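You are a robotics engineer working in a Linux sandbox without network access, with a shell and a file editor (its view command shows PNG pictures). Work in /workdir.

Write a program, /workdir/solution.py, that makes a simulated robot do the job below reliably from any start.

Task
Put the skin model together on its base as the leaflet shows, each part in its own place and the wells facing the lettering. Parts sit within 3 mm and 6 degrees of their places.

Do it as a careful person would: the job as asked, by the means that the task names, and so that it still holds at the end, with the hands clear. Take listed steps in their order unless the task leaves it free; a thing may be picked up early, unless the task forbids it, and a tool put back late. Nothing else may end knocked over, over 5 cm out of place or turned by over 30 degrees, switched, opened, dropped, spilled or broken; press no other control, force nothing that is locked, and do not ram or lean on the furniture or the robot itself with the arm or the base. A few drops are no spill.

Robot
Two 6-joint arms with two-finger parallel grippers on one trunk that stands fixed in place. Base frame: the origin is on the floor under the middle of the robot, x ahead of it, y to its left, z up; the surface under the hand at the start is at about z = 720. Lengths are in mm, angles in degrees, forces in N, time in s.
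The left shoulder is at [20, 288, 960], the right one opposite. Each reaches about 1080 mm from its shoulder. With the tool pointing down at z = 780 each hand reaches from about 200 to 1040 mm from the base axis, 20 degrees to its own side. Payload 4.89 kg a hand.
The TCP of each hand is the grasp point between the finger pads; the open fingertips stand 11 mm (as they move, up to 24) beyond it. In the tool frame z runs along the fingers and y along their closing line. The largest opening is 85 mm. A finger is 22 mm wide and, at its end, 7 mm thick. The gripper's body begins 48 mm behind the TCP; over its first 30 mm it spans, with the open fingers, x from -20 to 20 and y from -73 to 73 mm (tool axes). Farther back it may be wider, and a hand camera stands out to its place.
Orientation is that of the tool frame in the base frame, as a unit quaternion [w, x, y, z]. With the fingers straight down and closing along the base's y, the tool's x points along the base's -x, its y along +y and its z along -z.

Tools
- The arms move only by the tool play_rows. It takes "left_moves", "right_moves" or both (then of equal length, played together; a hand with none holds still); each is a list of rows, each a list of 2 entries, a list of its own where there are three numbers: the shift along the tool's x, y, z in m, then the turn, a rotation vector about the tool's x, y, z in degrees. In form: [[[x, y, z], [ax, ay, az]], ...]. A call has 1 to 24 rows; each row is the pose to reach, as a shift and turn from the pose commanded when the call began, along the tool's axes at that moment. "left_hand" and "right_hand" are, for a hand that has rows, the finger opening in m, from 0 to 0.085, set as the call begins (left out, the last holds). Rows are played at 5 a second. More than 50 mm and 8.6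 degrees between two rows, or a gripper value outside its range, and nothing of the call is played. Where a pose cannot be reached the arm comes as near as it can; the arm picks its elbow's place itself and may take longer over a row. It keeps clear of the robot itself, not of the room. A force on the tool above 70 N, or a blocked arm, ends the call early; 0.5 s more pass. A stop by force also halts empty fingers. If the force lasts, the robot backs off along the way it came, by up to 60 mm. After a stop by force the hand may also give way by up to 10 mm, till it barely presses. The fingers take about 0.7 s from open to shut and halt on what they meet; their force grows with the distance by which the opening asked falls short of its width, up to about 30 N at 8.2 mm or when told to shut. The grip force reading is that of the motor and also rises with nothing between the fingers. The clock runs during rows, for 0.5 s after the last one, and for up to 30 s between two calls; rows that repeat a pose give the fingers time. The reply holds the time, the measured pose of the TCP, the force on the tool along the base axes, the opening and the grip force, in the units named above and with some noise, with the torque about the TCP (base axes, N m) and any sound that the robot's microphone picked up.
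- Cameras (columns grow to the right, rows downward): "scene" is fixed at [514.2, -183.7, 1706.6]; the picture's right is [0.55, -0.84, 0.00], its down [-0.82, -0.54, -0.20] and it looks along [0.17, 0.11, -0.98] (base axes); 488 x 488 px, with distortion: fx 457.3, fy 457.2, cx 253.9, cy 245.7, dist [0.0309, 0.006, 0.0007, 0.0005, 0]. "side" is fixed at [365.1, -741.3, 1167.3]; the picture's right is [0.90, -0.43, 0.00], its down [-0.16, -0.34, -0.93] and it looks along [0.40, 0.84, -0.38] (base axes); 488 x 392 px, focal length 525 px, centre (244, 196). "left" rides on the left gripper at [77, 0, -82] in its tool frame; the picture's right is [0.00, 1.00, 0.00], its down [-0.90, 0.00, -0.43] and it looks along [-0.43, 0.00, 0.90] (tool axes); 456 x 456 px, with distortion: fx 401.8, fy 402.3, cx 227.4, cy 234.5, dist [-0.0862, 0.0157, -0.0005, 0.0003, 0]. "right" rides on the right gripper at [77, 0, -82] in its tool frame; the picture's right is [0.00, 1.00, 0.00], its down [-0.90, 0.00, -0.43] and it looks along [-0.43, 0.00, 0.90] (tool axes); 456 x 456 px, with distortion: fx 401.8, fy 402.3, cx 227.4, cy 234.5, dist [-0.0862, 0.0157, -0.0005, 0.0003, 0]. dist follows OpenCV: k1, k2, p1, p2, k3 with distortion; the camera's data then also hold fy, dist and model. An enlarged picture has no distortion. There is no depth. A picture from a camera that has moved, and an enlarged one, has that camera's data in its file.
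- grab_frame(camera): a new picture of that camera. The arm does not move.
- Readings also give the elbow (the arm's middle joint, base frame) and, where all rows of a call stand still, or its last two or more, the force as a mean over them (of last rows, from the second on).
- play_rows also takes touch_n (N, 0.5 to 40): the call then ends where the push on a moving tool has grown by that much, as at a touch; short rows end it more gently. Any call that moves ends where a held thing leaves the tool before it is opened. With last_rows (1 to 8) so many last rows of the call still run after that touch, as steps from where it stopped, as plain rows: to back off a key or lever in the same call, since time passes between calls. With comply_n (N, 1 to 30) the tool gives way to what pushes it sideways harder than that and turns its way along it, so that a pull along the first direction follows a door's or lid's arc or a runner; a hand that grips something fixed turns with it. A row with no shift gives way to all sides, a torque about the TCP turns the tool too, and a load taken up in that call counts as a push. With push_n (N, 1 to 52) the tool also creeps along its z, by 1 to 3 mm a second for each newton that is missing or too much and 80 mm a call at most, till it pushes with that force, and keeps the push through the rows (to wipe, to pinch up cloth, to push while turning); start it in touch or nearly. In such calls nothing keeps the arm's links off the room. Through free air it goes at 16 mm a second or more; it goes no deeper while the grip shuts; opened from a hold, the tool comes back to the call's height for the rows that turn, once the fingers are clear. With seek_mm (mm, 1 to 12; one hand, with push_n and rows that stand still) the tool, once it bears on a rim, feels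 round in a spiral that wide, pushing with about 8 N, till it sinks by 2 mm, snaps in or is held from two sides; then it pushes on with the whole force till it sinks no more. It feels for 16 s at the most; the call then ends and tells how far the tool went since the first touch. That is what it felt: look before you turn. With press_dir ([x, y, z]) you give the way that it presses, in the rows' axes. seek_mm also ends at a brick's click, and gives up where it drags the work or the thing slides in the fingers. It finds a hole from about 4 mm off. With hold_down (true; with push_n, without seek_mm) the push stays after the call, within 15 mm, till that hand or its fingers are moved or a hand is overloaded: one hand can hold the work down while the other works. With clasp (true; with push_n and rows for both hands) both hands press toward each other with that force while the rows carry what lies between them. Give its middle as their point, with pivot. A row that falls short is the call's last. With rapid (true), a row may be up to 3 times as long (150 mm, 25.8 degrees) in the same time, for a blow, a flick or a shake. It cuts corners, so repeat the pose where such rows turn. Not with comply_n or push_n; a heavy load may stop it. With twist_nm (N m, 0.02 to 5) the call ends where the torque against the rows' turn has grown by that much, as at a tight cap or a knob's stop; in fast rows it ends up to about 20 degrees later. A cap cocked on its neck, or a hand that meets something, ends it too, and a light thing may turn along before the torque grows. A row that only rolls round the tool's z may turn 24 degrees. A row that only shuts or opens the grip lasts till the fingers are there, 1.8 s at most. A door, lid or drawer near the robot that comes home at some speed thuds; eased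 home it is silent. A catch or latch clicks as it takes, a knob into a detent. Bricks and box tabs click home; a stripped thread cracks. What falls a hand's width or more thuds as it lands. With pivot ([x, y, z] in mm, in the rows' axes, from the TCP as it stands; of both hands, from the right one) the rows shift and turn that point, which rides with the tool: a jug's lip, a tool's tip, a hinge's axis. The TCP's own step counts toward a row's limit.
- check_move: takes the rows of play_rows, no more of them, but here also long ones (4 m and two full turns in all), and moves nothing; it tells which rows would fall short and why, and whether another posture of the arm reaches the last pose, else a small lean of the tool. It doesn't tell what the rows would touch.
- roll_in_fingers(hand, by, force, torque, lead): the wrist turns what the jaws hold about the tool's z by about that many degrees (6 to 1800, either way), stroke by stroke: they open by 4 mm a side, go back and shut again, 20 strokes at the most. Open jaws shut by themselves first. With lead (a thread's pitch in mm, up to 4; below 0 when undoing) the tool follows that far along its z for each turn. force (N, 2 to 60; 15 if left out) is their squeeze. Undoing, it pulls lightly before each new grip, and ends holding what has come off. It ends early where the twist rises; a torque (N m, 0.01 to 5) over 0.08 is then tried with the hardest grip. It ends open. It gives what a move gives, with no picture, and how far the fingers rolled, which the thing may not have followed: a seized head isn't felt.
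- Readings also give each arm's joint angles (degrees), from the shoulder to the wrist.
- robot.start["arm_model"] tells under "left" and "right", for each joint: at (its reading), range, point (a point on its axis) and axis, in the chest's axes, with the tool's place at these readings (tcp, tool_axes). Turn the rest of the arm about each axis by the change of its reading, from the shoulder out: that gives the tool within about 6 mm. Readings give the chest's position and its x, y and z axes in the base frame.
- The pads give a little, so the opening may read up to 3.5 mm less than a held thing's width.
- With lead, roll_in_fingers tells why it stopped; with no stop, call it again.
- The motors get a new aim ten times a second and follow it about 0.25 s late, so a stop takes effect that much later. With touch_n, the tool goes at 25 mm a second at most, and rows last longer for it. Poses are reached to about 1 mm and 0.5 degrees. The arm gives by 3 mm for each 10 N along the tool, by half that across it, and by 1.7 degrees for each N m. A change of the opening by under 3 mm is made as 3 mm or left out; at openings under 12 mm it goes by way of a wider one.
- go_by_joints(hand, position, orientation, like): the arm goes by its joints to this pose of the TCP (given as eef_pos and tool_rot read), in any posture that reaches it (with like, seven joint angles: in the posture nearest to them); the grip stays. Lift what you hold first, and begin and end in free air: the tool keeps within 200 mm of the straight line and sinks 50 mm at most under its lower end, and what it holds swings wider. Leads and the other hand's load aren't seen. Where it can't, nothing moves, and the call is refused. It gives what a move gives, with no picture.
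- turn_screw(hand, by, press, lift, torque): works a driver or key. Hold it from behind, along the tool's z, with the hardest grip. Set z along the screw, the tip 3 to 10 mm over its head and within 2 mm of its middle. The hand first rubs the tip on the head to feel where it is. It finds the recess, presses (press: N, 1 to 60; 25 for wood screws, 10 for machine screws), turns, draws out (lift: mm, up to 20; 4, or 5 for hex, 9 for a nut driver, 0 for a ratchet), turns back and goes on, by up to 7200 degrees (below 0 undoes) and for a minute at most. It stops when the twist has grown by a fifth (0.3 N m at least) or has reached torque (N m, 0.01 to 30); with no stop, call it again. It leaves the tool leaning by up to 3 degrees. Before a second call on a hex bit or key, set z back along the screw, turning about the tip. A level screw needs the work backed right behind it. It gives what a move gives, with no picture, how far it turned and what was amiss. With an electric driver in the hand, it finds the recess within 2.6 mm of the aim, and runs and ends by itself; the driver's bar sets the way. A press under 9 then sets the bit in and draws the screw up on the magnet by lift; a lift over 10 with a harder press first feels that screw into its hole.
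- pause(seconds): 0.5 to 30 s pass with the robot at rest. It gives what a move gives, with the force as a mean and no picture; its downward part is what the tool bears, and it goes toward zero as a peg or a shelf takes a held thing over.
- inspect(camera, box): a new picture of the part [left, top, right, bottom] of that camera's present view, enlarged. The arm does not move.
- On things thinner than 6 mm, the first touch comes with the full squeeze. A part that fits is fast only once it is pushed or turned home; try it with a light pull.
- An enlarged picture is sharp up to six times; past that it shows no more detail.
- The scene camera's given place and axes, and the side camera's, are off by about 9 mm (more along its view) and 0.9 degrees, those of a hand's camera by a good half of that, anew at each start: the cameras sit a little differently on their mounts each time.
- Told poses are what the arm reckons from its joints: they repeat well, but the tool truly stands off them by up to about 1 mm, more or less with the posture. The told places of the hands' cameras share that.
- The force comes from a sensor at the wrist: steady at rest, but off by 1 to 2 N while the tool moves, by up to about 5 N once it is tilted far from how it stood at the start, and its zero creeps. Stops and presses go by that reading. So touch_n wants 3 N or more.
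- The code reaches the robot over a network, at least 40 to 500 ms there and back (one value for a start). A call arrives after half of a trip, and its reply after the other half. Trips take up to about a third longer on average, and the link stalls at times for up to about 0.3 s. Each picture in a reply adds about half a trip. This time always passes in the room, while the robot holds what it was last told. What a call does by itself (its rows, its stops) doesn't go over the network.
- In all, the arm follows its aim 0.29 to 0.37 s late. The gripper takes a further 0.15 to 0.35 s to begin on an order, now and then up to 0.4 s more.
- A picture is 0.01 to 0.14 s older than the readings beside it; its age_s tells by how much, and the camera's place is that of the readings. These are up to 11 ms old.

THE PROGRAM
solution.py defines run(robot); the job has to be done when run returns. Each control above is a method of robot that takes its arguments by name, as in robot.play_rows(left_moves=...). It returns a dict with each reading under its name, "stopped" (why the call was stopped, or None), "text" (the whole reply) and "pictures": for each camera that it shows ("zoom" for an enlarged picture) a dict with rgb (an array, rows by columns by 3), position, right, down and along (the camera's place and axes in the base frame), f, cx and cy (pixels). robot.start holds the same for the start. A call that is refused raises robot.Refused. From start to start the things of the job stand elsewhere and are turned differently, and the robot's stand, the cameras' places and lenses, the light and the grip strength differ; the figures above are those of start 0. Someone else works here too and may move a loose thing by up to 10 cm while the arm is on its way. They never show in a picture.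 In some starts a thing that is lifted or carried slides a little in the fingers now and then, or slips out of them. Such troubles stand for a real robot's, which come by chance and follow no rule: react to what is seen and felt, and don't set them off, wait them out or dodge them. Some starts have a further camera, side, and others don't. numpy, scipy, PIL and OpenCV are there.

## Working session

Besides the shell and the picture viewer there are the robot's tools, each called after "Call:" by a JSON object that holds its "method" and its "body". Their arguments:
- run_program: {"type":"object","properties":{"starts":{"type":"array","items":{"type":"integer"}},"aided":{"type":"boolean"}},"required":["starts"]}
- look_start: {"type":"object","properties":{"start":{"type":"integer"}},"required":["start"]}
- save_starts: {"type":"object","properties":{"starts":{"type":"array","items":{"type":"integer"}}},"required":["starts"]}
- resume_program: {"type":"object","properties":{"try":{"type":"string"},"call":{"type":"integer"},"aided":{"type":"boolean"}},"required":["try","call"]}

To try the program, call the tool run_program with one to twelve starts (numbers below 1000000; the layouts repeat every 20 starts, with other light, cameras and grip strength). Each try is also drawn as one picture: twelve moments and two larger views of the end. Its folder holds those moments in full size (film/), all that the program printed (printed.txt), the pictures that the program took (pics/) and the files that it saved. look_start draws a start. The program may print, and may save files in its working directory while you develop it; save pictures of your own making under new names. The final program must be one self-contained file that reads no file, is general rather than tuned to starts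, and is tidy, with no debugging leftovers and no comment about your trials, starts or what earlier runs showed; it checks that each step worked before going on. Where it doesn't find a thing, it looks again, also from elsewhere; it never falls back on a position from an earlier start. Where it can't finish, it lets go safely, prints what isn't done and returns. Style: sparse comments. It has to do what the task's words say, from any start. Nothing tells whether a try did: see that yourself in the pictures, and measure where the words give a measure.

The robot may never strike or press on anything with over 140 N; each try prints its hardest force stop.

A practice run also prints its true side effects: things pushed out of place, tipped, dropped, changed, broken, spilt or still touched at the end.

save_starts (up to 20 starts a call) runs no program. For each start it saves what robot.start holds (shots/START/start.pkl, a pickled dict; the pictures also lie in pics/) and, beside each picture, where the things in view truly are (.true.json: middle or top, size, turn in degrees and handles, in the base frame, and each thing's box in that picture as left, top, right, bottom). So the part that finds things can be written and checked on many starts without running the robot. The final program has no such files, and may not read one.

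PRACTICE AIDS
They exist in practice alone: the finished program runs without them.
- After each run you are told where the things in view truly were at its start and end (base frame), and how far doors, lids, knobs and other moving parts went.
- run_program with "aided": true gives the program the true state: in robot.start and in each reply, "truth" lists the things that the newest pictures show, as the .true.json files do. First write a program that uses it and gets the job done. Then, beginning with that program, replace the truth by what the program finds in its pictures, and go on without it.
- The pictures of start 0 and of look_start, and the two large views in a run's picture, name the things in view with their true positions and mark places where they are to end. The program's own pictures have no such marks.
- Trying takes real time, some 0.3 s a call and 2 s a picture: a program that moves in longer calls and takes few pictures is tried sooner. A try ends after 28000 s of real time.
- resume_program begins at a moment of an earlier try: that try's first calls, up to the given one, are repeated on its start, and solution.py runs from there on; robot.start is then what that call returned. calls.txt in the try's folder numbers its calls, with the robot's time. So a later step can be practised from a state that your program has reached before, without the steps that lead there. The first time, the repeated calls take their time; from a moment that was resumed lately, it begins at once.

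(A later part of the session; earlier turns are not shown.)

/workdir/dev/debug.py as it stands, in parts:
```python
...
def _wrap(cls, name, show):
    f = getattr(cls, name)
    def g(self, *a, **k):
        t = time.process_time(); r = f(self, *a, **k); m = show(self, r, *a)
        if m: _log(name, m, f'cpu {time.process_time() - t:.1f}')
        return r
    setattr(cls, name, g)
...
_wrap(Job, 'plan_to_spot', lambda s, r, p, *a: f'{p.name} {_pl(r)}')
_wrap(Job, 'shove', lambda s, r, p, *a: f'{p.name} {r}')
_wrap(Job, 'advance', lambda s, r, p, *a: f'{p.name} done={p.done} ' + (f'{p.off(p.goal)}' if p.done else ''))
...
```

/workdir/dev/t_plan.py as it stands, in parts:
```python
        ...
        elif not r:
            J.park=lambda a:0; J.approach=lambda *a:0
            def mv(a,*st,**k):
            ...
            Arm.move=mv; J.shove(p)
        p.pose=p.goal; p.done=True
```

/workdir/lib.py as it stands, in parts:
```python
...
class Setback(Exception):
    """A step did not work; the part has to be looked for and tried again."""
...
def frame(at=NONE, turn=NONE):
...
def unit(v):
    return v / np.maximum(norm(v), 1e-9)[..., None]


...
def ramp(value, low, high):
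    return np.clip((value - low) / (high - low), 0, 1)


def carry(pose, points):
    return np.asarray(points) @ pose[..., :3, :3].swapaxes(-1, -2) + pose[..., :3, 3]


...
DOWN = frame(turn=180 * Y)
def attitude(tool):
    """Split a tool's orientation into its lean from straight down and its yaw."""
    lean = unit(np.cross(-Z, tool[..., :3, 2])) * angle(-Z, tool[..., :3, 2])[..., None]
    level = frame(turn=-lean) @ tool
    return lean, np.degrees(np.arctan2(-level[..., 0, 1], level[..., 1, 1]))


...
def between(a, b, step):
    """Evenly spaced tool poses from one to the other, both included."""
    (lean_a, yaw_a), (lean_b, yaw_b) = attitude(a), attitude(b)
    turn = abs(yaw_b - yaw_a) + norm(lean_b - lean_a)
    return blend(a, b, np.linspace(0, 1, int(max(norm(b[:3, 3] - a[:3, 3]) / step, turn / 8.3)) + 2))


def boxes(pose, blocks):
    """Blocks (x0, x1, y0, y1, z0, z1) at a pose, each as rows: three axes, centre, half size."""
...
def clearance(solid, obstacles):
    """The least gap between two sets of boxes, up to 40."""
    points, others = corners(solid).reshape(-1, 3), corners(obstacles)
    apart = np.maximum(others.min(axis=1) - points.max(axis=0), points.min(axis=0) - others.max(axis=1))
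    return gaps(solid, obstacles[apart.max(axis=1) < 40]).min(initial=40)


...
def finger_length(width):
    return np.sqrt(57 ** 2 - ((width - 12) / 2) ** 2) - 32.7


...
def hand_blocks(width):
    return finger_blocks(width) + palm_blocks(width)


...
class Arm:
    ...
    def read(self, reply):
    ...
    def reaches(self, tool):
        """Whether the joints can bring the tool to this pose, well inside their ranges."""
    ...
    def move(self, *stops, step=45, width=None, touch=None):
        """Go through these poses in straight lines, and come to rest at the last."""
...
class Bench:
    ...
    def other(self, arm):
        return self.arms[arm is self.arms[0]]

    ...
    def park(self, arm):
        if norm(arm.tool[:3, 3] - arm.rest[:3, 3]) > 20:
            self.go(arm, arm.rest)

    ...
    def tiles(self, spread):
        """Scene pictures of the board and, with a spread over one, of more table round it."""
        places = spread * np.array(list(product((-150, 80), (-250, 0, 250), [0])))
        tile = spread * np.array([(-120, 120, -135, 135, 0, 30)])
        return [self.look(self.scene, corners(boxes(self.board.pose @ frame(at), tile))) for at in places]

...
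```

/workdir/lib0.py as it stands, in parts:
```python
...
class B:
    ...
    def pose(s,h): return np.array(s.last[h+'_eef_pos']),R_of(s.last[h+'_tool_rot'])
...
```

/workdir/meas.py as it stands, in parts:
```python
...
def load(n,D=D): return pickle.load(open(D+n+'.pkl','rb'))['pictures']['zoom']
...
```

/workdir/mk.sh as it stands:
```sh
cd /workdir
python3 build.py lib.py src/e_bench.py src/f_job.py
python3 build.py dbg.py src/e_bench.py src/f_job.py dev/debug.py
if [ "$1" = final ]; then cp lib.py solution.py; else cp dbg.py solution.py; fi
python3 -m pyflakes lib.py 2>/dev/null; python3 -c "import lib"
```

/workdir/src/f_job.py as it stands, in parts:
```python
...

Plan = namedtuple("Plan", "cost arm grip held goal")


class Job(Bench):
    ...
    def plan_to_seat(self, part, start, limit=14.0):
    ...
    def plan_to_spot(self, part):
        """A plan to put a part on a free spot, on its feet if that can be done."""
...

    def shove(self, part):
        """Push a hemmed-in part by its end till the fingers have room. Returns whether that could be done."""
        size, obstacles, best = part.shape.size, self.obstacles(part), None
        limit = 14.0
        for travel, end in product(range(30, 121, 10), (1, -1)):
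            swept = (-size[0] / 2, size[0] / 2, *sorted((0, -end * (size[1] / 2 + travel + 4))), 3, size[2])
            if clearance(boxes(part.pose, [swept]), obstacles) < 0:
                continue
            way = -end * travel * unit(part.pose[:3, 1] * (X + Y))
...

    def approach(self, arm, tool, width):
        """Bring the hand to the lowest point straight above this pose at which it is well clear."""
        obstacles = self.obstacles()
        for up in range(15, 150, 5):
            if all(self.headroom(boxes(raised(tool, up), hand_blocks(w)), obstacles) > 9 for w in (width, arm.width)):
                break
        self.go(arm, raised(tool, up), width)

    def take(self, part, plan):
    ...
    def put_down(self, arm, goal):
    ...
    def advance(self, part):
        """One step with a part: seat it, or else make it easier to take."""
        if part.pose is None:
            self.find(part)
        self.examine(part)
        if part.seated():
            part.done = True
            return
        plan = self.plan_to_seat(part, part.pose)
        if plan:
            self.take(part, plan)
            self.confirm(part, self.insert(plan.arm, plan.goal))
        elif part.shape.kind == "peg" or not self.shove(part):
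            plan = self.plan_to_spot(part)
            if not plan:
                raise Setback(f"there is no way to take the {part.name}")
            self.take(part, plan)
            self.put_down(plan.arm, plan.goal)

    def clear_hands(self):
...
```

```bash
cd /workdir && cat > o.py <<'EOF'
import sys,cv2,glob,numpy as np
# o.py run-folder call numbers... -> v/a.png
d=glob.glob('runs/'+sys.argv[1]+'*')[0]; tiles=[]
for n in sys.argv[2:]:
    for f in glob.glob(f'{d}/o{int(n):03d}_*.jpg'):
        im=cv2.imread(f)
        for i in range(0,im.shape[1],456):
            t=cv2.resize(im[:,i:i+456],(380,380),interpolation=cv2.INTER_AREA); cv2.putText(t,f.split('/')[-1][:-4],(3,14),0,0.5,(0,0,255),1); tiles.append(t)
c=min(4,len(tiles))
while len(tiles)%c: tiles.append(np.zeros_like(tiles[0]))
cv2.imwrite('v/a.png',np.vstack([np.hstack(tiles[i:i+c]) for i in range(0,len(tiles),c)]))
EOF
python3 o.py 013 155 232 102 333 143 340
```

```text
(no output)
```

View /workdir/v/a.png

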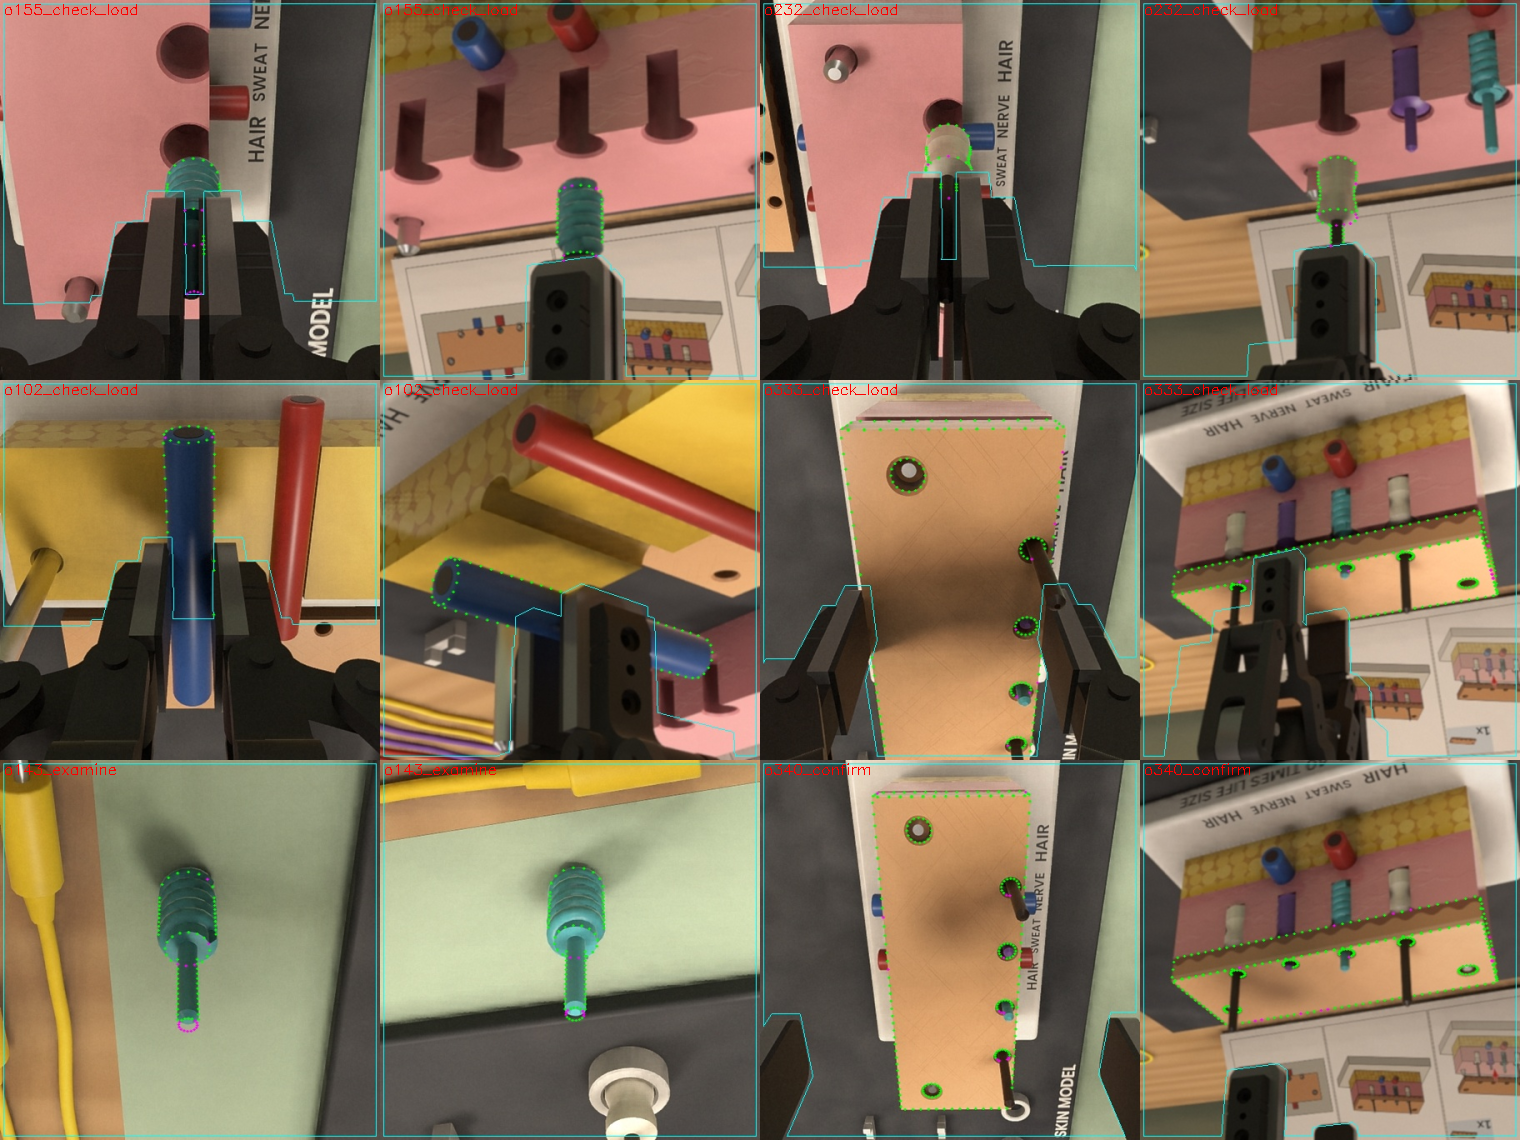

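```bash
cd /workdir && python3 - <<'EOF'
import re
p='src/f_job.py'; s=open(p).read()
a=s.index('    def shove(self, part):'); b=s.index('    def approach(')
new='''    def plan_to_shove(self, part):
        """A plan to push a hemmed-in part by its end till the fingers have room."""
        size, obstacles = part.shape.size, self.obstacles(part)
        limit, best = 14.0, None
        for travel, end in product(range(120, 29, -15), (1, -1)):
            swept = (-size[0] / 2, size[0] / 2, *sorted((0, -end * (size[1] / 2 + travel + 4))), 3, size[2])
            if clearance(boxes(part.pose, [swept]), obstacles) < 0:
                continue
            way = -end * unit(part.pose[:3, 1] * (X + Y))
            goal = frame(travel * way) @ part.pose
            then = self.plan_to_seat(part, frame(-3 * way) @ goal, limit - travel / 100)
            if not then:
                continue
            tip = carry(part.pose, (0, end * (size[1] / 2 + 19), 3))
            for arm, turn, tilt in product(self.arms, range(0, 360, 90), (0, 8, -8, 16, -16)):
                yaw = (np.degrees(np.arctan2(way[1], way[0])) + turn + 180) % 360 - 180
                cost = then.cost + travel / 100 + abs(tilt) / 30 + (turn % 180 > 0) + 0.2 * (arm is not then.arm)
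                if cost >= limit or abs(yaw) > 135:
                    continue
                first = frame(tip, tilt * Y) @ frame(turn=yaw * Z) @ DOWN @ frame(-finger_length(0) * Z)
                last = frame((travel + (12 if turn % 180 else 8)) * way + 3 * Z) @ first
                room = min(clearance(boxes(pose, hand_blocks(0)[4:]), obstacles) for pose in between(first, last, 15))
                cost += 2 * ramp(room, 10, 3)
                if (cost < limit and room > 3 and clearance(boxes(first, hand_blocks(0)), obstacles) > 0.5
                        and arm.reaches(first) and arm.reaches(last)):
                    limit, best = cost, Push(arm, first, last, goal)
        return best

    def shove(self, part, push):
        arm = push.arm
        self.park(self.other(arm))
        self.approach(arm, push.first, 0)
        if not arm.move(push.first, step=5, touch=4):
            raise Setback(f"something is in the way beside the {part.name}")
        arm.move(push.last, step=5, touch=20)
        part.pose = frame((arm.tool - push.last)[:3, 3] * (X + Y)) @ push.goal
        arm.move(frame(5 * unit((push.first - push.last)[:3, 3]) + Z) @ arm.aim)

'''
s=s[:a]+new+s[b:]
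s=s.replace('''Plan = namedtuple("Plan", "cost arm grip held goal")
''','''Plan = namedtuple("Plan", "cost arm grip held goal")
Push = namedtuple("Push", "arm first last goal")
''')
s=s.replace('''        elif part.shape.kind == "peg" or not self.shove(part):
            plan = self.plan_to_spot(part)
            if not plan:
                raise Setback(f"there is no way to take the {part.name}")
            self.take(part, plan)
            self.put_down(plan.arm, plan.goal)
''','''        elif part.shape.kind != "peg" and (push := self.plan_to_shove(part)):
            self.shove(part, push)
        elif plan := self.plan_to_spot(part):
            self.take(part, plan)
            self.put_down(plan.arm, plan.goal)
        else:
            raise Setback(f"there is no way to take the {part.name}")
''')
s=s.replace('''            part.done = True
            return
        plan = self.plan_to_seat(part, part.pose)
        if plan:
''','''            part.done = True
        elif plan := self.plan_to_seat(part, part.pose):
''')
open(p,'w').write(s)
p='dev/debug.py'; s=open(p).read()
s=s.replace('''_wrap(Job, 'shove', lambda s, r, p, *a: f'{p.name} {r}')''','''_wrap(Job, 'plan_to_shove', lambda s, r, p, *a: f'{p.name} {r and (r.arm.side, r.first[:3, 3], r.last[:3, 3], attitude(r.first))}')''')
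open(p,'w').write(s)
p='dev/t_plan.py'; s=open(p).read()
a=s.index("            J.park=lambda"); b=s.index("        p.pose=p.goal")
s=s[:a]+"            r=J.plan_to_shove(p); print('     shove',r and (r.arm.side, r.first[:3, 3], r.last[:3, 3], attitude(r.first)),'%.1fs'%(time.time()-t0))\n"+s[b:]
open(p,'w').write(s)
EOF
sh mk.sh && cd dev && python3 t_plan.py 0 17 | grep shove
```

```text
     shove ('left', array([804.3,  85. , 754.2]), array([804.3, -28. , 757.2]), (array([-0.,  8.,  0.]), np.float64(-89.99999999999999))) 2.8s
     shove ('right', array([804.3,  35. , 754.2]), array([804.3, -78. , 757.2]), (array([-0.,  8.,  0.]), np.float64(-89.99999999999999))) 2.6s
```

Call:
{"method": "run_program", "body": {"starts": [1,2,3,4,7,9], "aided": true}}

```text
start 1: the program ran to its end; ended at 484 s after 284 calls; force stops 0; side effects: none; picture: runs/014_start1/film.png
truly, at the start (base frame, mm): fat layer middle [858.0, 271.0, 741.0], turned 84.0 degrees; dermis layer middle [870.0, -40.0, 746.0], turned -90.0 degrees; epidermis layer middle [801.0, 90.0, 734.0], turned -90.0 degrees; model artery middle [750.0, 290.0, 742.0], turned -90.0 degrees; model vein middle [750.0, -110.0, 742.0], turned -90.0 degrees; hair follicle middle [660.0, 315.0, 762.0], turned -90.0 degrees; sweat gland middle [667.0, -64.0, 751.0], turned 111.0 degrees; nerve ending middle [657.0, 227.0, 748.0], turned -111.0 degrees; hair follicle middle [660.0, -135.0, 762.0], turned -90.0 degrees; purple toner plug middle [642.0, -277.0, 726.0], turned 90.0 degrees; yellow toner plug middle [642.0, -234.0, 726.0], turned 90.0 degrees; red toner plug middle [642.0, -319.0, 726.0], turned 90.0 degrees; yellow toner plug middle [702.0, -256.0, 726.0], turned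 90.0 degrees; orange toner plug middle [642.0, -362.0, 726.0], turned 90.0 degrees; purple toner plug middle [702.0, -298.0, 726.0], turned 90.0 degrees; red toner plug middle [702.0, -340.0, 726.0], turned 90.0 degrees
truly, at the end (base frame, mm): fat layer middle [705.0, 90.0, 763.0], turned -90.0 degrees; dermis layer middle [705.0, 90.0, 794.0], turned -90.0 degrees; epidermis layer middle [705.0, 90.0, 818.0], turned -90.0 degrees; model artery middle [705.0, 106.0, 776.0], turned -91.0 degrees; model vein middle [705.0, 75.0, 776.0], turned -90.0 degrees; hair follicle middle [682.0, 49.0, 822.0], turned -165.0 degrees; sweat gland middle [682.0, 105.0, 811.0], turned 158.0 degrees; nerve ending middle [682.0, 77.0, 808.0], turned -170.0 degrees; hair follicle middle [683.0, 133.0, 822.0], turned -45.0 degrees; green toner plug middle [642.0, -447.0, 726.0], turned 90.0 degrees; blue toner plug middle [642.0, -404.0, 726.0], turned 90.0 degrees; orange toner plug middle [642.0, -362.0, 726.0], turned 90.0 degrees; red toner plug middle [642.0, -319.0, 726.0], turned 90.0 degrees; purple face towel middle [700.0, 526.0, 743.0], its own corners [[628.0, 604.0, 728.0], [622.0, 447.0, 739.0], [764.0, 455.0, 753.0], [716.0, 582.0, 763.0]], 29% lying open; white towel dish middle [700.0, 525.0, 740.0], turned -90.0 degrees; green toner plug middle [702.0, -468.0, 726.0], turned 90.0 degrees
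The skin model is put together.

start 2: the program ran to its end; ended at 496 s after 288 calls; force stops 0; side effects: none; picture: runs/014_start2/film.png
truly, at the start (base frame, mm): fat layer middle [880.0, 210.0, 741.0], turned 83.0 degrees; dermis layer middle [870.0, -90.0, 746.0], turned -90.0 degrees; epidermis layer middle [849.0, 77.0, 734.0], turned 0.0 degrees; model artery middle [750.0, 240.0, 742.0], turned -90.0 degrees; model vein middle [750.0, -160.0, 742.0], turned -90.0 degrees; hair follicle middle [660.0, 265.0, 762.0], turned -90.0 degrees; sweat gland middle [655.0, -246.0, 743.0], turned 49.0 degrees; nerve ending middle [577.0, 160.0, 740.0], turned -25.0 degrees; hair follicle middle [660.0, -185.0, 762.0], turned -90.0 degrees; red toner plug middle [642.0, -369.0, 726.0], turned 90.0 degrees; orange toner plug middle [642.0, -412.0, 726.0], turned 90.0 degrees; purple toner plug middle [642.0, -327.0, 726.0], turned 90.0 degrees; red toner plug middle [702.0, -390.0, 726.0], turned 90.0 degrees; purple toner plug middle [702.0, -348.0, 726.0], turned 90.0 degrees; blue toner plug middle [642.0, -454.0, 726.0], turned 90.0 degrees; orange toner plug middle [702.0, -433.0, 726.0], turned 90.0 degrees
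truly, at the end (base frame, mm): fat layer middle [705.0, 40.0, 763.0], turned -90.0 degrees; dermis layer middle [706.0, 40.0, 794.0], turned -90.0 degrees; epidermis layer middle [705.0, 40.0, 818.0], turned -90.0 degrees; model artery middle [706.0, 56.0, 776.0], turned -90.0 degrees; model vein middle [705.0, 24.0, 776.0], turned -91.0 degrees; hair follicle middle [683.0, 82.0, 822.0], turned -164.0 degrees; sweat gland middle [683.0, 54.0, 811.0], turned 107.0 degrees; nerve ending middle [683.0, 26.0, 808.0], turned -82.0 degrees; hair follicle middle [683.0, -2.0, 822.0], turned -16.0 degrees; green toner plug middle [642.0, -497.0, 726.0], turned 90.0 degrees; blue toner plug middle [642.0, -454.0, 726.0], turned 90.0 degrees; orange toner plug middle [642.0, -412.0, 726.0], turned 90.0 degrees; red toner plug middle [642.0, -369.0, 726.0], turned 90.0 degrees; purple toner plug middle [642.0, -327.0, 726.0], turned 90.0 degrees; purple face towel middle [700.0, 476.0, 743.0], its own corners [[628.0, 554.0, 728.0], [622.0, 397.0, 739.0], [764.0, 405.0, 753.0], [716.0, 532.0, 763.0]], 29% lying open; white towel dish middle [700.0, 475.0, 740.0], turned -90.0 degrees
The skin model is put together.

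start 3: the program ran to its end; ended at 613 s after 304 calls; force stops 0; side effects: none; picture: runs/014_start3/film.png
truly, at the start (base frame, mm): fat layer middle [870.0, 120.0, 741.0], turned -90.0 degrees; dermis layer middle [874.0, -180.0, 746.0], turned -92.0 degrees; epidermis layer middle [801.0, -10.0, 734.0], turned -90.0 degrees; model artery middle [750.0, 190.0, 742.0], turned -90.0 degrees; model vein middle [750.0, -210.0, 742.0], turned -90.0 degrees; hair follicle middle [660.0, 215.0, 762.0], turned -90.0 degrees; sweat gland middle [666.0, -161.0, 751.0], turned -122.0 degrees; nerve ending middle [606.0, 288.0, 740.0], turned -168.0 degrees; hair follicle middle [660.0, -235.0, 762.0], turned -90.0 degrees; yellow toner plug middle [642.0, -334.0, 726.0], turned 90.0 degrees; purple toner plug middle [642.0, -377.0, 726.0], turned 90.0 degrees; yellow toner plug middle [702.0, -356.0, 726.0], turned 90.0 degrees; red toner plug middle [642.0, -419.0, 726.0], turned 90.0 degrees; purple toner plug middle [702.0, -398.0, 726.0], turned 90.0 degrees; orange toner plug middle [642.0, -462.0, 726.0], turned 90.0 degrees; skin model base middle [705.0, -10.0, 776.0], turned -90.0 degrees
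truly, at the end (base frame, mm): fat layer middle [705.0, -10.0, 763.0], turned -90.0 degrees; dermis layer middle [705.0, -10.0, 794.0], turned -90.0 degrees; epidermis layer middle [705.0, -10.0, 818.0], turned -90.0 degrees; model artery middle [706.0, 6.0, 776.0], turned -90.0 degrees; model vein middle [705.0, -25.0, 776.0], turned -90.0 degrees; hair follicle middle [683.0, -51.0, 822.0], turned -164.0 degrees; sweat gland middle [683.0, 4.0, 811.0], turned -33.0 degrees; nerve ending middle [682.0, -24.0, 808.0], turned 162.0 degrees; hair follicle middle [683.0, 33.0, 822.0], turned -29.0 degrees; orange toner plug middle [642.0, -462.0, 726.0], turned 90.0 degrees; blue toner plug middle [642.0, -504.0, 726.0], turned 90.0 degrees; red toner plug middle [642.0, -419.0, 726.0], turned 90.0 degrees; green toner plug middle [642.0, -547.0, 726.0], turned 90.0 degrees; purple toner plug middle [642.0, -377.0, 726.0], turned 90.0 degrees; yellow toner plug middle [642.0, -334.0, 726.0], turned 90.0 degrees; purple face towel middle [700.0, 426.0, 743.0], its own corners [[628.0, 504.0, 728.0], [622.0, 347.0, 739.0], [764.0, 355.0, 753.0], [716.0, 482.0, 763.0]], 29% lying open
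The skin model is put together.

start 4: the program ran to its end; ended at 506 s after 301 calls; force stops 0; side effects: none; picture: runs/014_start4/film.png
truly, at the start (base frame, mm): fat layer middle [870.0, 170.0, 741.0], turned -90.0 degrees; dermis layer middle [870.0, -90.0, 746.0], turned -90.0 degrees; epidermis layer middle [801.0, 40.0, 734.0], turned -90.0 degrees; model artery middle [750.0, 240.0, 742.0], turned -90.0 degrees; model vein middle [750.0, -160.0, 742.0], turned -90.0 degrees; hair follicle middle [660.0, 265.0, 762.0], turned -90.0 degrees; sweat gland middle [692.0, -243.0, 743.0], turned 42.0 degrees; nerve ending middle [583.0, 248.0, 740.0], turned 86.0 degrees; hair follicle middle [660.0, -185.0, 762.0], turned -90.0 degrees; yellow toner plug middle [642.0, -284.0, 726.0], turned 90.0 degrees; purple toner plug middle [642.0, -327.0, 726.0], turned 90.0 degrees; skin model base middle [705.0, 40.0, 776.0], turned -90.0 degrees; yellow toner plug middle [702.0, -306.0, 726.0], turned 90.0 degrees; red toner plug middle [642.0, -369.0, 726.0], turned 90.0 degrees; purple toner plug middle [702.0, -348.0, 726.0], turned 90.0 degrees; orange toner plug middle [642.0, -412.0, 726.0], turned 90.0 degrees
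truly, at the end (base frame, mm): fat layer middle [705.0, 40.0, 763.0], turned -90.0 degrees; dermis layer middle [705.0, 40.0, 794.0], turned -90.0 degrees; epidermis layer middle [705.0, 40.0, 818.0], turned -90.0 degrees; model artery middle [706.0, 56.0, 776.0], turned -90.0 degrees; model vein middle [706.0, 24.0, 776.0], turned -90.0 degrees; hair follicle middle [683.0, -2.0, 822.0], turned -135.0 degrees; sweat gland middle [683.0, 54.0, 811.0], turned 101.0 degrees; nerve ending middle [683.0, 26.0, 808.0], turned 14.0 degrees; hair follicle middle [683.0, 82.0, 822.0], turned -15.0 degrees; green toner plug middle [642.0, -497.0, 726.0], turned 90.0 degrees; blue toner plug middle [642.0, -454.0, 726.0], turned 90.0 degrees; orange toner plug middle [642.0, -412.0, 726.0], turned 90.0 degrees; red toner plug middle [642.0, -369.0, 726.0], turned 90.0 degrees; purple toner plug middle [642.0, -327.0, 726.0], turned 90.0 degrees; purple face towel middle [700.0, 476.0, 743.0], its own corners [[628.0, 554.0, 728.0], [622.0, 397.0, 739.0], [764.0, 405.0, 753.0], [716.0, 532.0, 763.0]], 29% lying open; white towel dish middle [700.0, 475.0, 740.0], turned -90.0 degrees
the nerve ending slipped out of the fingers
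The skin model is put together.

start 7: the program ran to its end; ended at 600 s after 283 calls; force stops 0; side effects: none; picture: runs/014_start7/film.png
truly, at the start (base frame, mm): fat layer middle [870.0, 170.0, 741.0], turned -90.0 degrees; dermis layer middle [900.0, -152.0, 746.0], turned -93.0 degrees; epidermis layer middle [801.0, 40.0, 734.0], turned -90.0 degrees; model artery middle [750.0, 240.0, 742.0], turned -90.0 degrees; model vein middle [750.0, -160.0, 742.0], turned -90.0 degrees; hair follicle middle [660.0, 265.0, 762.0], turned -90.0 degrees; sweat gland middle [696.0, -196.0, 751.0], turned -8.0 degrees; nerve ending middle [619.0, 176.0, 748.0], turned 124.0 degrees; hair follicle middle [660.0, -185.0, 762.0], turned -90.0 degrees; yellow toner plug middle [642.0, -284.0, 726.0], turned 90.0 degrees; purple toner plug middle [642.0, -327.0, 726.0], turned 90.0 degrees; red toner plug middle [642.0, -369.0, 726.0], turned 90.0 degrees; yellow toner plug middle [702.0, -306.0, 726.0], turned 90.0 degrees; purple toner plug middle [702.0, -348.0, 726.0], turned 90.0 degrees; orange toner plug middle [642.0, -412.0, 726.0], turned 90.0 degrees; red toner plug middle [702.0, -390.0, 726.0], turned 90.0 degrees
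truly, at the end (base frame, mm): fat layer middle [705.0, 40.0, 763.0], turned -90.0 degrees; dermis layer middle [705.0, 40.0, 794.0], turned -90.0 degrees; epidermis layer middle [705.0, 40.0, 818.0], turned -90.0 degrees; model artery middle [706.0, 56.0, 776.0], turned -90.0 degrees; model vein middle [705.0, 24.0, 776.0], turned -90.0 degrees; hair follicle middle [682.0, 82.0, 822.0], turned -165.0 degrees; sweat gland middle [683.0, 55.0, 811.0], turned 80.0 degrees; nerve ending middle [681.0, 26.0, 808.0], turned 65.0 degrees; hair follicle middle [682.0, -1.0, 822.0], turned -30.0 degrees; green toner plug middle [642.0, -497.0, 726.0], turned 90.0 degrees; blue toner plug middle [642.0, -454.0, 726.0], turned 90.0 degrees; orange toner plug middle [642.0, -412.0, 726.0], turned 90.0 degrees; red toner plug middle [642.0, -369.0, 726.0], turned 90.0 degrees; purple toner plug middle [642.0, -327.0, 726.0], turned 90.0 degrees; purple face towel middle [700.0, 476.0, 743.0], its own corners [[628.0, 554.0, 728.0], [622.0, 397.0, 739.0], [764.0, 405.0, 753.0], [716.0, 532.0, 763.0]], 29% lying open; white towel dish middle [700.0, 475.0, 740.0], turned -90.0 degrees
The skin model is put together.

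start 9: the program ran to its end; ended at 698 s after 345 calls; force stops 0; side effects: none; picture: runs/014_start9/film.png
truly, at the start (base frame, mm): fat layer middle [870.0, 220.0, 741.0], turned -90.0 degrees; dermis layer middle [882.0, 21.0, 746.0], turned -81.0 degrees; epidermis layer middle [801.0, 90.0, 734.0], turned -90.0 degrees; model artery middle [750.0, 290.0, 742.0], turned -90.0 degrees; model vein middle [750.0, -110.0, 742.0], turned -90.0 degrees; hair follicle middle [660.0, 315.0, 762.0], turned -90.0 degrees; sweat gland middle [677.0, -199.0, 727.0], turned 0.0 degrees; nerve ending middle [631.0, 348.0, 740.0], turned -169.0 degrees; hair follicle middle [660.0, -135.0, 762.0], turned -90.0 degrees; purple toner plug middle [642.0, -277.0, 726.0], turned 90.0 degrees; red toner plug middle [642.0, -319.0, 726.0], turned 90.0 degrees; yellow toner plug middle [642.0, -234.0, 726.0], turned 90.0 degrees; orange toner plug middle [642.0, -362.0, 726.0], turned 90.0 degrees; purple toner plug middle [702.0, -298.0, 726.0], turned 90.0 degrees; yellow toner plug middle [702.0, -256.0, 726.0], turned 90.0 degrees; red toner plug middle [702.0, -340.0, 726.0], turned 90.0 degrees
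truly, at the end (base frame, mm): fat layer middle [705.0, 90.0, 763.0], turned -90.0 degrees; dermis layer middle [705.0, 90.0, 794.0], turned -90.0 degrees; epidermis layer middle [705.0, 90.0, 818.0], turned -90.0 degrees; model artery middle [704.0, 106.0, 776.0], turned -90.0 degrees; model vein middle [705.0, 74.0, 776.0], turned -90.0 degrees; hair follicle middle [683.0, 132.0, 822.0], turned -149.0 degrees; sweat gland middle [683.0, 104.0, 811.0], turned -161.0 degrees; nerve ending middle [683.0, 77.0, 808.0], turned 100.0 degrees; hair follicle middle [683.0, 49.0, 822.0], turned -15.0 degrees; green toner plug middle [642.0, -447.0, 726.0], turned 90.0 degrees; blue toner plug middle [642.0, -404.0, 726.0], turned 90.0 degrees; orange toner plug middle [642.0, -362.0, 726.0], turned 90.0 degrees; red toner plug middle [642.0, -319.0, 726.0], turned 90.0 degrees; purple face towel middle [700.0, 526.0, 743.0], its own corners [[628.0, 604.0, 728.0], [622.0, 447.0, 739.0], [764.0, 455.0, 753.0], [716.0, 582.0, 763.0]], 29% lying open; green toner plug middle [702.0, -468.0, 726.0], turned 90.0 degrees; white towel dish middle [700.0, 525.0, 740.0], turned -90.0 degrees
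the fat layer slipped out of the fingers
there is no way to take the sweat gland
there is no way to take the sweat gland
The skin model is put together.
```

```bash
cd /workdir && cat > l.sh <<'EOF'
#!/bin/sh
# l.sh run from to
awk -v a=$2 -v b=$3 '{n=substr($1,2)+0; if (n>=a && n<=b) print}' runs/$1/log.txt | sed 's/np.float64//g; s/array//g; s/  */ /g; s/\[ /[/g; s/ \]/]/g; s/stopped in row \([0-9]*\) ([a-z]* hand): the force on the tool changed.*/TOUCH\1/; s/ y-axis \[[^]]*\]//; s/\. / /g' | cut -c1-200
EOF
chmod +x l.sh; grep -n SETBACK runs/014_*/log.txt | cut -c1-120; for r in 4 9; do n=$(grep -m1 SETBACK runs/014_start$r/log.txt | sed 's/^\[\([0-9]*\).*/\1/'); echo == $r; ./l.sh 014_start$r $((n-8)) $((n+22)); done
```

```text
runs/014_start4/log.txt:77:[177 299s] SETBACK the nerve ending slipped out of the fingers
runs/014_start9/log.txt:23:[45 106s] SETBACK the fat layer slipped out of the fingers
runs/014_start9/log.txt:73:[165 333s] SETBACK there is no way to take the sweat gland
runs/014_start9/log.txt:79:[176 350s] SETBACK there is no way to take the sweat gland
== 4
[169 286s] examine nerve ending 0.87 at [582.8 247.3 739.7] moved [2.6 0 -2.8] z-axis [0.6 -0.1] err [-0.2 -0.7 -0.3] true yaw 86.0 tilt 0
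[169 286s] plan_to_seat nerve ending 0.9 left grip [0 0 49.7] open 15.3 pick [0.1 0.6] -15 place [-0 -0.2] -90 at [682.8 25.6 789.9] cpu 0.0
[171 289s] take nerve ending 0.84 at [582.3 247.2 739.7] moved [-0.5 -0 -0.] z-axis [0.6 -0.1] err [-0.7 -0.8 -0.3] true yaw 86.0 tilt 0
[174 295s] play left [582.5, 247.1, 769.9] F [-0.4, 0.2, 0.2] w 15.1 
[175 297s] play left [582.5, 247.1, 769.8] F [-0.2, 0.1, 0.2] w 4.3 
[177 299s] play left [582.2, 247.1, 784.2] F [-0.1, 0.2, 1.0] w 0.0 stopped in row 4 (left hand): the held thing left the tool; the comman
[177 299s] SETBACK the nerve ending slipped out of the fingers
[184 302s] search nerve ending (([583.1, 248.3, 739.8]), (1.0)) err [0.1 -0.7 -0.2] true yaw 90.0 tilt 0 cpu 1.2
[186 307s] examine nerve ending 0.88 at [581.8 248.8 741.8] moved [-1.2 0.5 2.] z-axis [-0.1 0.1] err [-1.2 -0.2 1.8] true yaw 90.0 tilt 0
[188 311s] examine nerve ending 0.86 at [583.1 248.9 739.8] moved [1.3 0.1 -2.] z-axis [-0.2 -0.2] err [0.1 -0.1 -0.2] true yaw 90.0 tilt 0
[188 311s] plan_to_seat nerve ending 0.9 left grip [0 0 49.7] open 15.3 pick [0.2 -0.2] -30 place [-0 -0.2] -90 at [682.8 25.6 789.9] cpu 0.0
[190 314s] take nerve ending 0.83 at [583.1 248.9 739.8] moved [-0 0 0.] z-axis [-0.2 -0.2] err [0.1 -0.1 -0.2] true yaw 90.0 tilt 0
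[193 320s] play left [583.0, 248.8, 769.7] F [-0.3, 0.0, 0.0] w 15.7 
[194 321s] play left [583.0, 248.8, 769.7] F [-0.3, -0.2, 0.0] w 4.3 
== 9
[38 93s] take fat layer 0.95 at [870.1 220 741.1] moved [0.4 0.3 0.1] z-axis [-0.1 0.1] err [0.1 -0 0.1] true yaw -90.0 tilt 0
[41 99s] play left [869.1, 219.1, 753.6] F [-0.3, -0.4, 0.0] w 68.2 
[42 101s] play left [869.0, 220.1, 754.4] F [0.1, -0.2, 2.2] w 56.2 
[45 106s] play left [818.4, 180.1, 853.6] F [0.3, 0.1, 0.3] w 0.0 stopped in row 4 (left hand): the held thing left the tool; the comman
[45 106s] SETBACK the fat layer slipped out of the fingers
[52 110s] search fat layer (([869.8, 219.2, 742.3]), (1.0)) err [-0.2 -0.8 1.3] true yaw -90.0 tilt 0 cpu 4.3
[54 122s] examine fat layer 0.98 at [869.4 219.7 741.3] moved [-0.3 0.5 -1.] z-axis [-0 -0.] err [-0.6 -0.3 0.3] true yaw -90.0 tilt 0
[56 127s] examine fat layer 0.98 at [870.1 219.9 740.5] moved [0.6 0.2 -0.8] z-axis [-0.1 0.2] err [0.1 -0.1 -0.5] true yaw -90.0 tilt 0
[56 127s] plan_to_seat fat layer 0.5 left grip [0 0 25.9] open 68.0 pick [-0.2 -0.1] -91 place [-0 -0.] -90 at [704.8 89.7 749.7] cpu 0.1
[58 130s] take fat layer 0.96 at [870.4 219.9 740.6] moved [0.3 -0 0.1] z-axis [-0.1 0.2] err [0.4 -0.1 -0.4] true yaw -90.0 tilt 0
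[61 135s] play left [869.5, 219.8, 753.1] F [0.3, 0.0, 0.4] w 68.2 
[62 138s] play left [869.4, 219.8, 753.3] F [-0.7, 0.0, 2.6] w 56.2 
```

```bash
cd /workdir && ./l.sh 014_start9 160 235; python3 -c "
import pickle
c=pickle.load(open('runs/014_start9/calls.pkl','rb'))
for i in (42,43,44,45):
    n,k,r=c[i]; print(i,r['t'],len(k['left_moves']),r['left_eef_pos'],r['left_width'],r['left_finger_force'],r['left_wrist_force'],r['text'].split('\n')[-1][:200])
c=pickle.load(open('runs/014_start4/calls.pkl','rb'))
for i in (175,176,177):
    n,k,r=c[i]; print(i,r['t'],len(k['left_moves']),r['left_eef_pos'],r['left_width'],r['left_finger_force'],r['left_wrist_force'],r['text'].split('\n')[-1][:200])
"; python3 o.py 014_start9 163 165 174 176 185 187 189
```

```text
[160 322s] advance dermis done=True (([0.1, 0.1, 0.1]), (0.3840846620508226)) cpu 2.0
[163 328s] examine sweat gland 0.93 at [674.1 -198.2 730.1] moved [-3.1 1.3 2.4] z-axis [1 -89.] err [-2.9 0.8 3.1] true yaw 0.0 tilt 90
[165 333s] examine sweat gland 0.95 at [677.4 -199.5 726.2] moved [3.3 -1.3 -3.9] z-axis [0.3 -89.6] err [0.4 -0.5 -0.8] true yaw 0.0 tilt 90
[165 333s] plan_to_seat sweat gland none cpu 0.0
[165 333s] plan_to_spot sweat gland none cpu 0.3
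[165 333s] SETBACK there is no way to take the sweat gland
[172 337s] search sweat gland (([676.7, -199.5, 725.8]), (0.02)) err [-0.3 -0.5 -1.2] true yaw 0.0 tilt 90 cpu 1.4
[174 346s] examine sweat gland 0.96 at [673.8 -198.7 730.2] moved [-2.9 0.8 4.4] z-axis [-0.4 -88.7] err [-3.2 0.3 3.2] true yaw 0.0 tilt 90
[176 350s] examine sweat gland 0.95 at [677.5 -198.2 725.8] moved [3.7 0.5 -4.4] z-axis [-0.1 -88.8] err [0.5 0.8 -1.2] true yaw 0.0 tilt 90
[176 350s] plan_to_seat sweat gland none cpu 0.0
[176 350s] plan_to_spot sweat gland none cpu 0.4
[176 350s] SETBACK there is no way to take the sweat gland
[183 355s] search sweat gland (([677.4, -199.6, 726.8]), (0.0)) err [0.4 -0.6 -0.2] true yaw 0.0 tilt 90 cpu 1.5
[185 363s] examine sweat gland 0.92 at [675.3 -198.3 728.5] moved [-2.1 1.4 1.7] z-axis [1.3 -88.4] err [-1.7 0.7 1.5] true yaw 0.0 tilt 90
[187 368s] examine sweat gland 0.96 at [677.2 -200.2 726.4] moved [1.9 -1.9 -2.2] z-axis [0.6 -89.3] err [0.2 -1.2 -0.6] true yaw 0.0 tilt 90
[187 368s] plan_to_seat sweat gland none cpu 0.0
[187 368s] plan_to_spot sweat gland 9.1 right grip [0 -18.5 45.9] open 15.3 pick [50.4 0.5] -89 place [20 -34.6] 30 at [524.5 -69.9 719.7] cpu 0.1
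[190 376s] take sweat gland 0.90 at [677.6 -200.1 726.4] moved [0.4 0 -0.] z-axis [0.2 -89.5] err [0.6 -1.1 -0.6] true yaw 0.0 tilt 90
[193 384s] play right [678.8, -222.6, 744.7] F [1.7, 2.7, 1.9] w 15.6 
[194 386s] play right [678.8, -222.6, 744.7] F [1.5, 2.8, 1.8] w 4.3 
[199 402s] play right [509.1, -78.4, 767.2] F [-0.8, 1.3, 1.2] w 4.3 TOUCH20
[202 407s] advance sweat gland done=False cpu 3.3
[204 410s] examine sweat gland 0.87 at [524.1 -69.9 745.4] moved [-0.4 -0.4 1.1] z-axis [0.1 0.2] err [-0.9 0.1 2.4] true yaw 154.0 tilt 0
[206 414s] examine sweat gland 0.94 at [524.4 -70 741.6] moved [0.4 -0 -3.9] z-axis [0.1 0.5] err [-0.6 0 -1.4] true yaw 154.0 tilt 0
[206 414s] plan_to_seat sweat gland 0.9 right grip [0 0 49.7] open 15.3 pick [-0.5 0.1] 45 place [-0.2 -0.3] 90 at [682.4 103.8 789.7] cpu 0.0
[208 417s] take sweat gland 0.92 at [525.2 -69.5 741.6] moved [0.8 0.5 0.] z-axis [0.1 0.5] err [0.2 0.5 -1.4] true yaw 154.0 tilt 0
[211 425s] play right [525.3, -68.8, 768.7] F [-0.5, -0.2, 1.1] w 15.6 
[212 427s] play right [525.3, -68.8, 768.7] F [-0.6, 0.1, 1.5] w 4.3 
[218 435s] check_load sweat gland 0.88 at [682.5 102.1 839.6] moved [0.1 -1 -10.2] z-axis [-0.3 0.4] err [-0.5 0.1 2.6] true yaw -161.0 tilt 0
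[220 441s] play right [682.8, 104.6, 850.3] F [-0.3, -0.3, 1.7] w 4.3 TOUCH9
[226 448s] confirm sweat gland 0.93 at [682.5 103.6 810.9] moved [0.2 -0.3 0.2] z-axis [0.4 -0.2] err [-0.5 -0.4 -0.1] true yaw -161.0 tilt 0
[227 453s] advance sweat gland done=True (([0.2, -0.3, 0.2]), (0.799052841148126)) cpu 1.3
[230 459s] examine nerve ending 0.89 at [629.6 347.6 741.6] moved [-1.7 -0.8 1.6] z-axis [0.1 0.1] err [-1.4 -0.4 1.6] true yaw -169.0 tilt 0
[232 464s] examine nerve ending 0.88 at [630.5 347.6 740.2] moved [1 0 -1.4] z-axis [0.8 0.1] err [-0.5 -0.4 0.2] true yaw -169.0 tilt 0
[232 464s] plan_to_seat nerve ending 0.9 left grip [0 0 49.7] open 15.3 pick [-0.1 0.8] -15 place [-0.2 -0.3] -90 at [682.5 75.8 789.8] cpu 0.0
[234 467s] take nerve ending 0.86 at [630.7 347.7 740.2] moved [0.2 0.1 0.] z-axis [0.8 0.1] err [-0.3 -0.3 0.2] true yaw -169.0 tilt 0
42 101.2 2 [869.0, 220.1, 754.4] 56.2 35.2 [0.1, -0.2, 2.2] chest axes: [[1.0, 0.0, 0.0001], [0.0, 1.0, 0.0], [-0.0001, 0.0, 1.0]]
43 102.4 1 [868.9, 220.0, 754.4] 56.2 35.5 [-0.9, 0.9, 2.7] chest axes: [[1.0, 0.0, 0.0001], [0.0, 1.0, 0.0], [-0.0001, 0.0, 1.0]]
44 104.2 4 [868.6, 219.8, 767.0] 56.2 35.1 [0.3, 0.3, -1.5] chest axes: [[1.0, 0.0, -0.0001], [0.0, 1.0, 0.0], [0.0001, 0.0, 1.0]]
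45 106.1 8 [818.4, 180.1, 853.6] 0.0 10.8 [0.3, 0.1, 0.3] stopped in row 4 (left hand): the held thing left the tool; the commanded pose is now the measured one
175 296.7 2 [582.5, 247.1, 769.8] 4.3 37.6 [-0.2, 0.1, 0.2] chest axes: [[1.0, 0.0, 0.0], [0.0, 1.0, 0.0], [0.0, 0.0, 1.0]]
176 297.7 1 [582.5, 247.1, 769.9] 4.3 37.8 [-0.6, 0.1, 0.2] chest axes: [[1.0, 0.0, 0.0], [0.0, 1.0, 0.0], [0.0, 0.0, 1.0]]
177 299.4 4 [582.2, 247.1, 784.2] 0.0 31.7 [-0.1, 0.2, 1.0] stopped in row 4 (left hand): the held thing left the tool; the commanded pose is now the measured one
```

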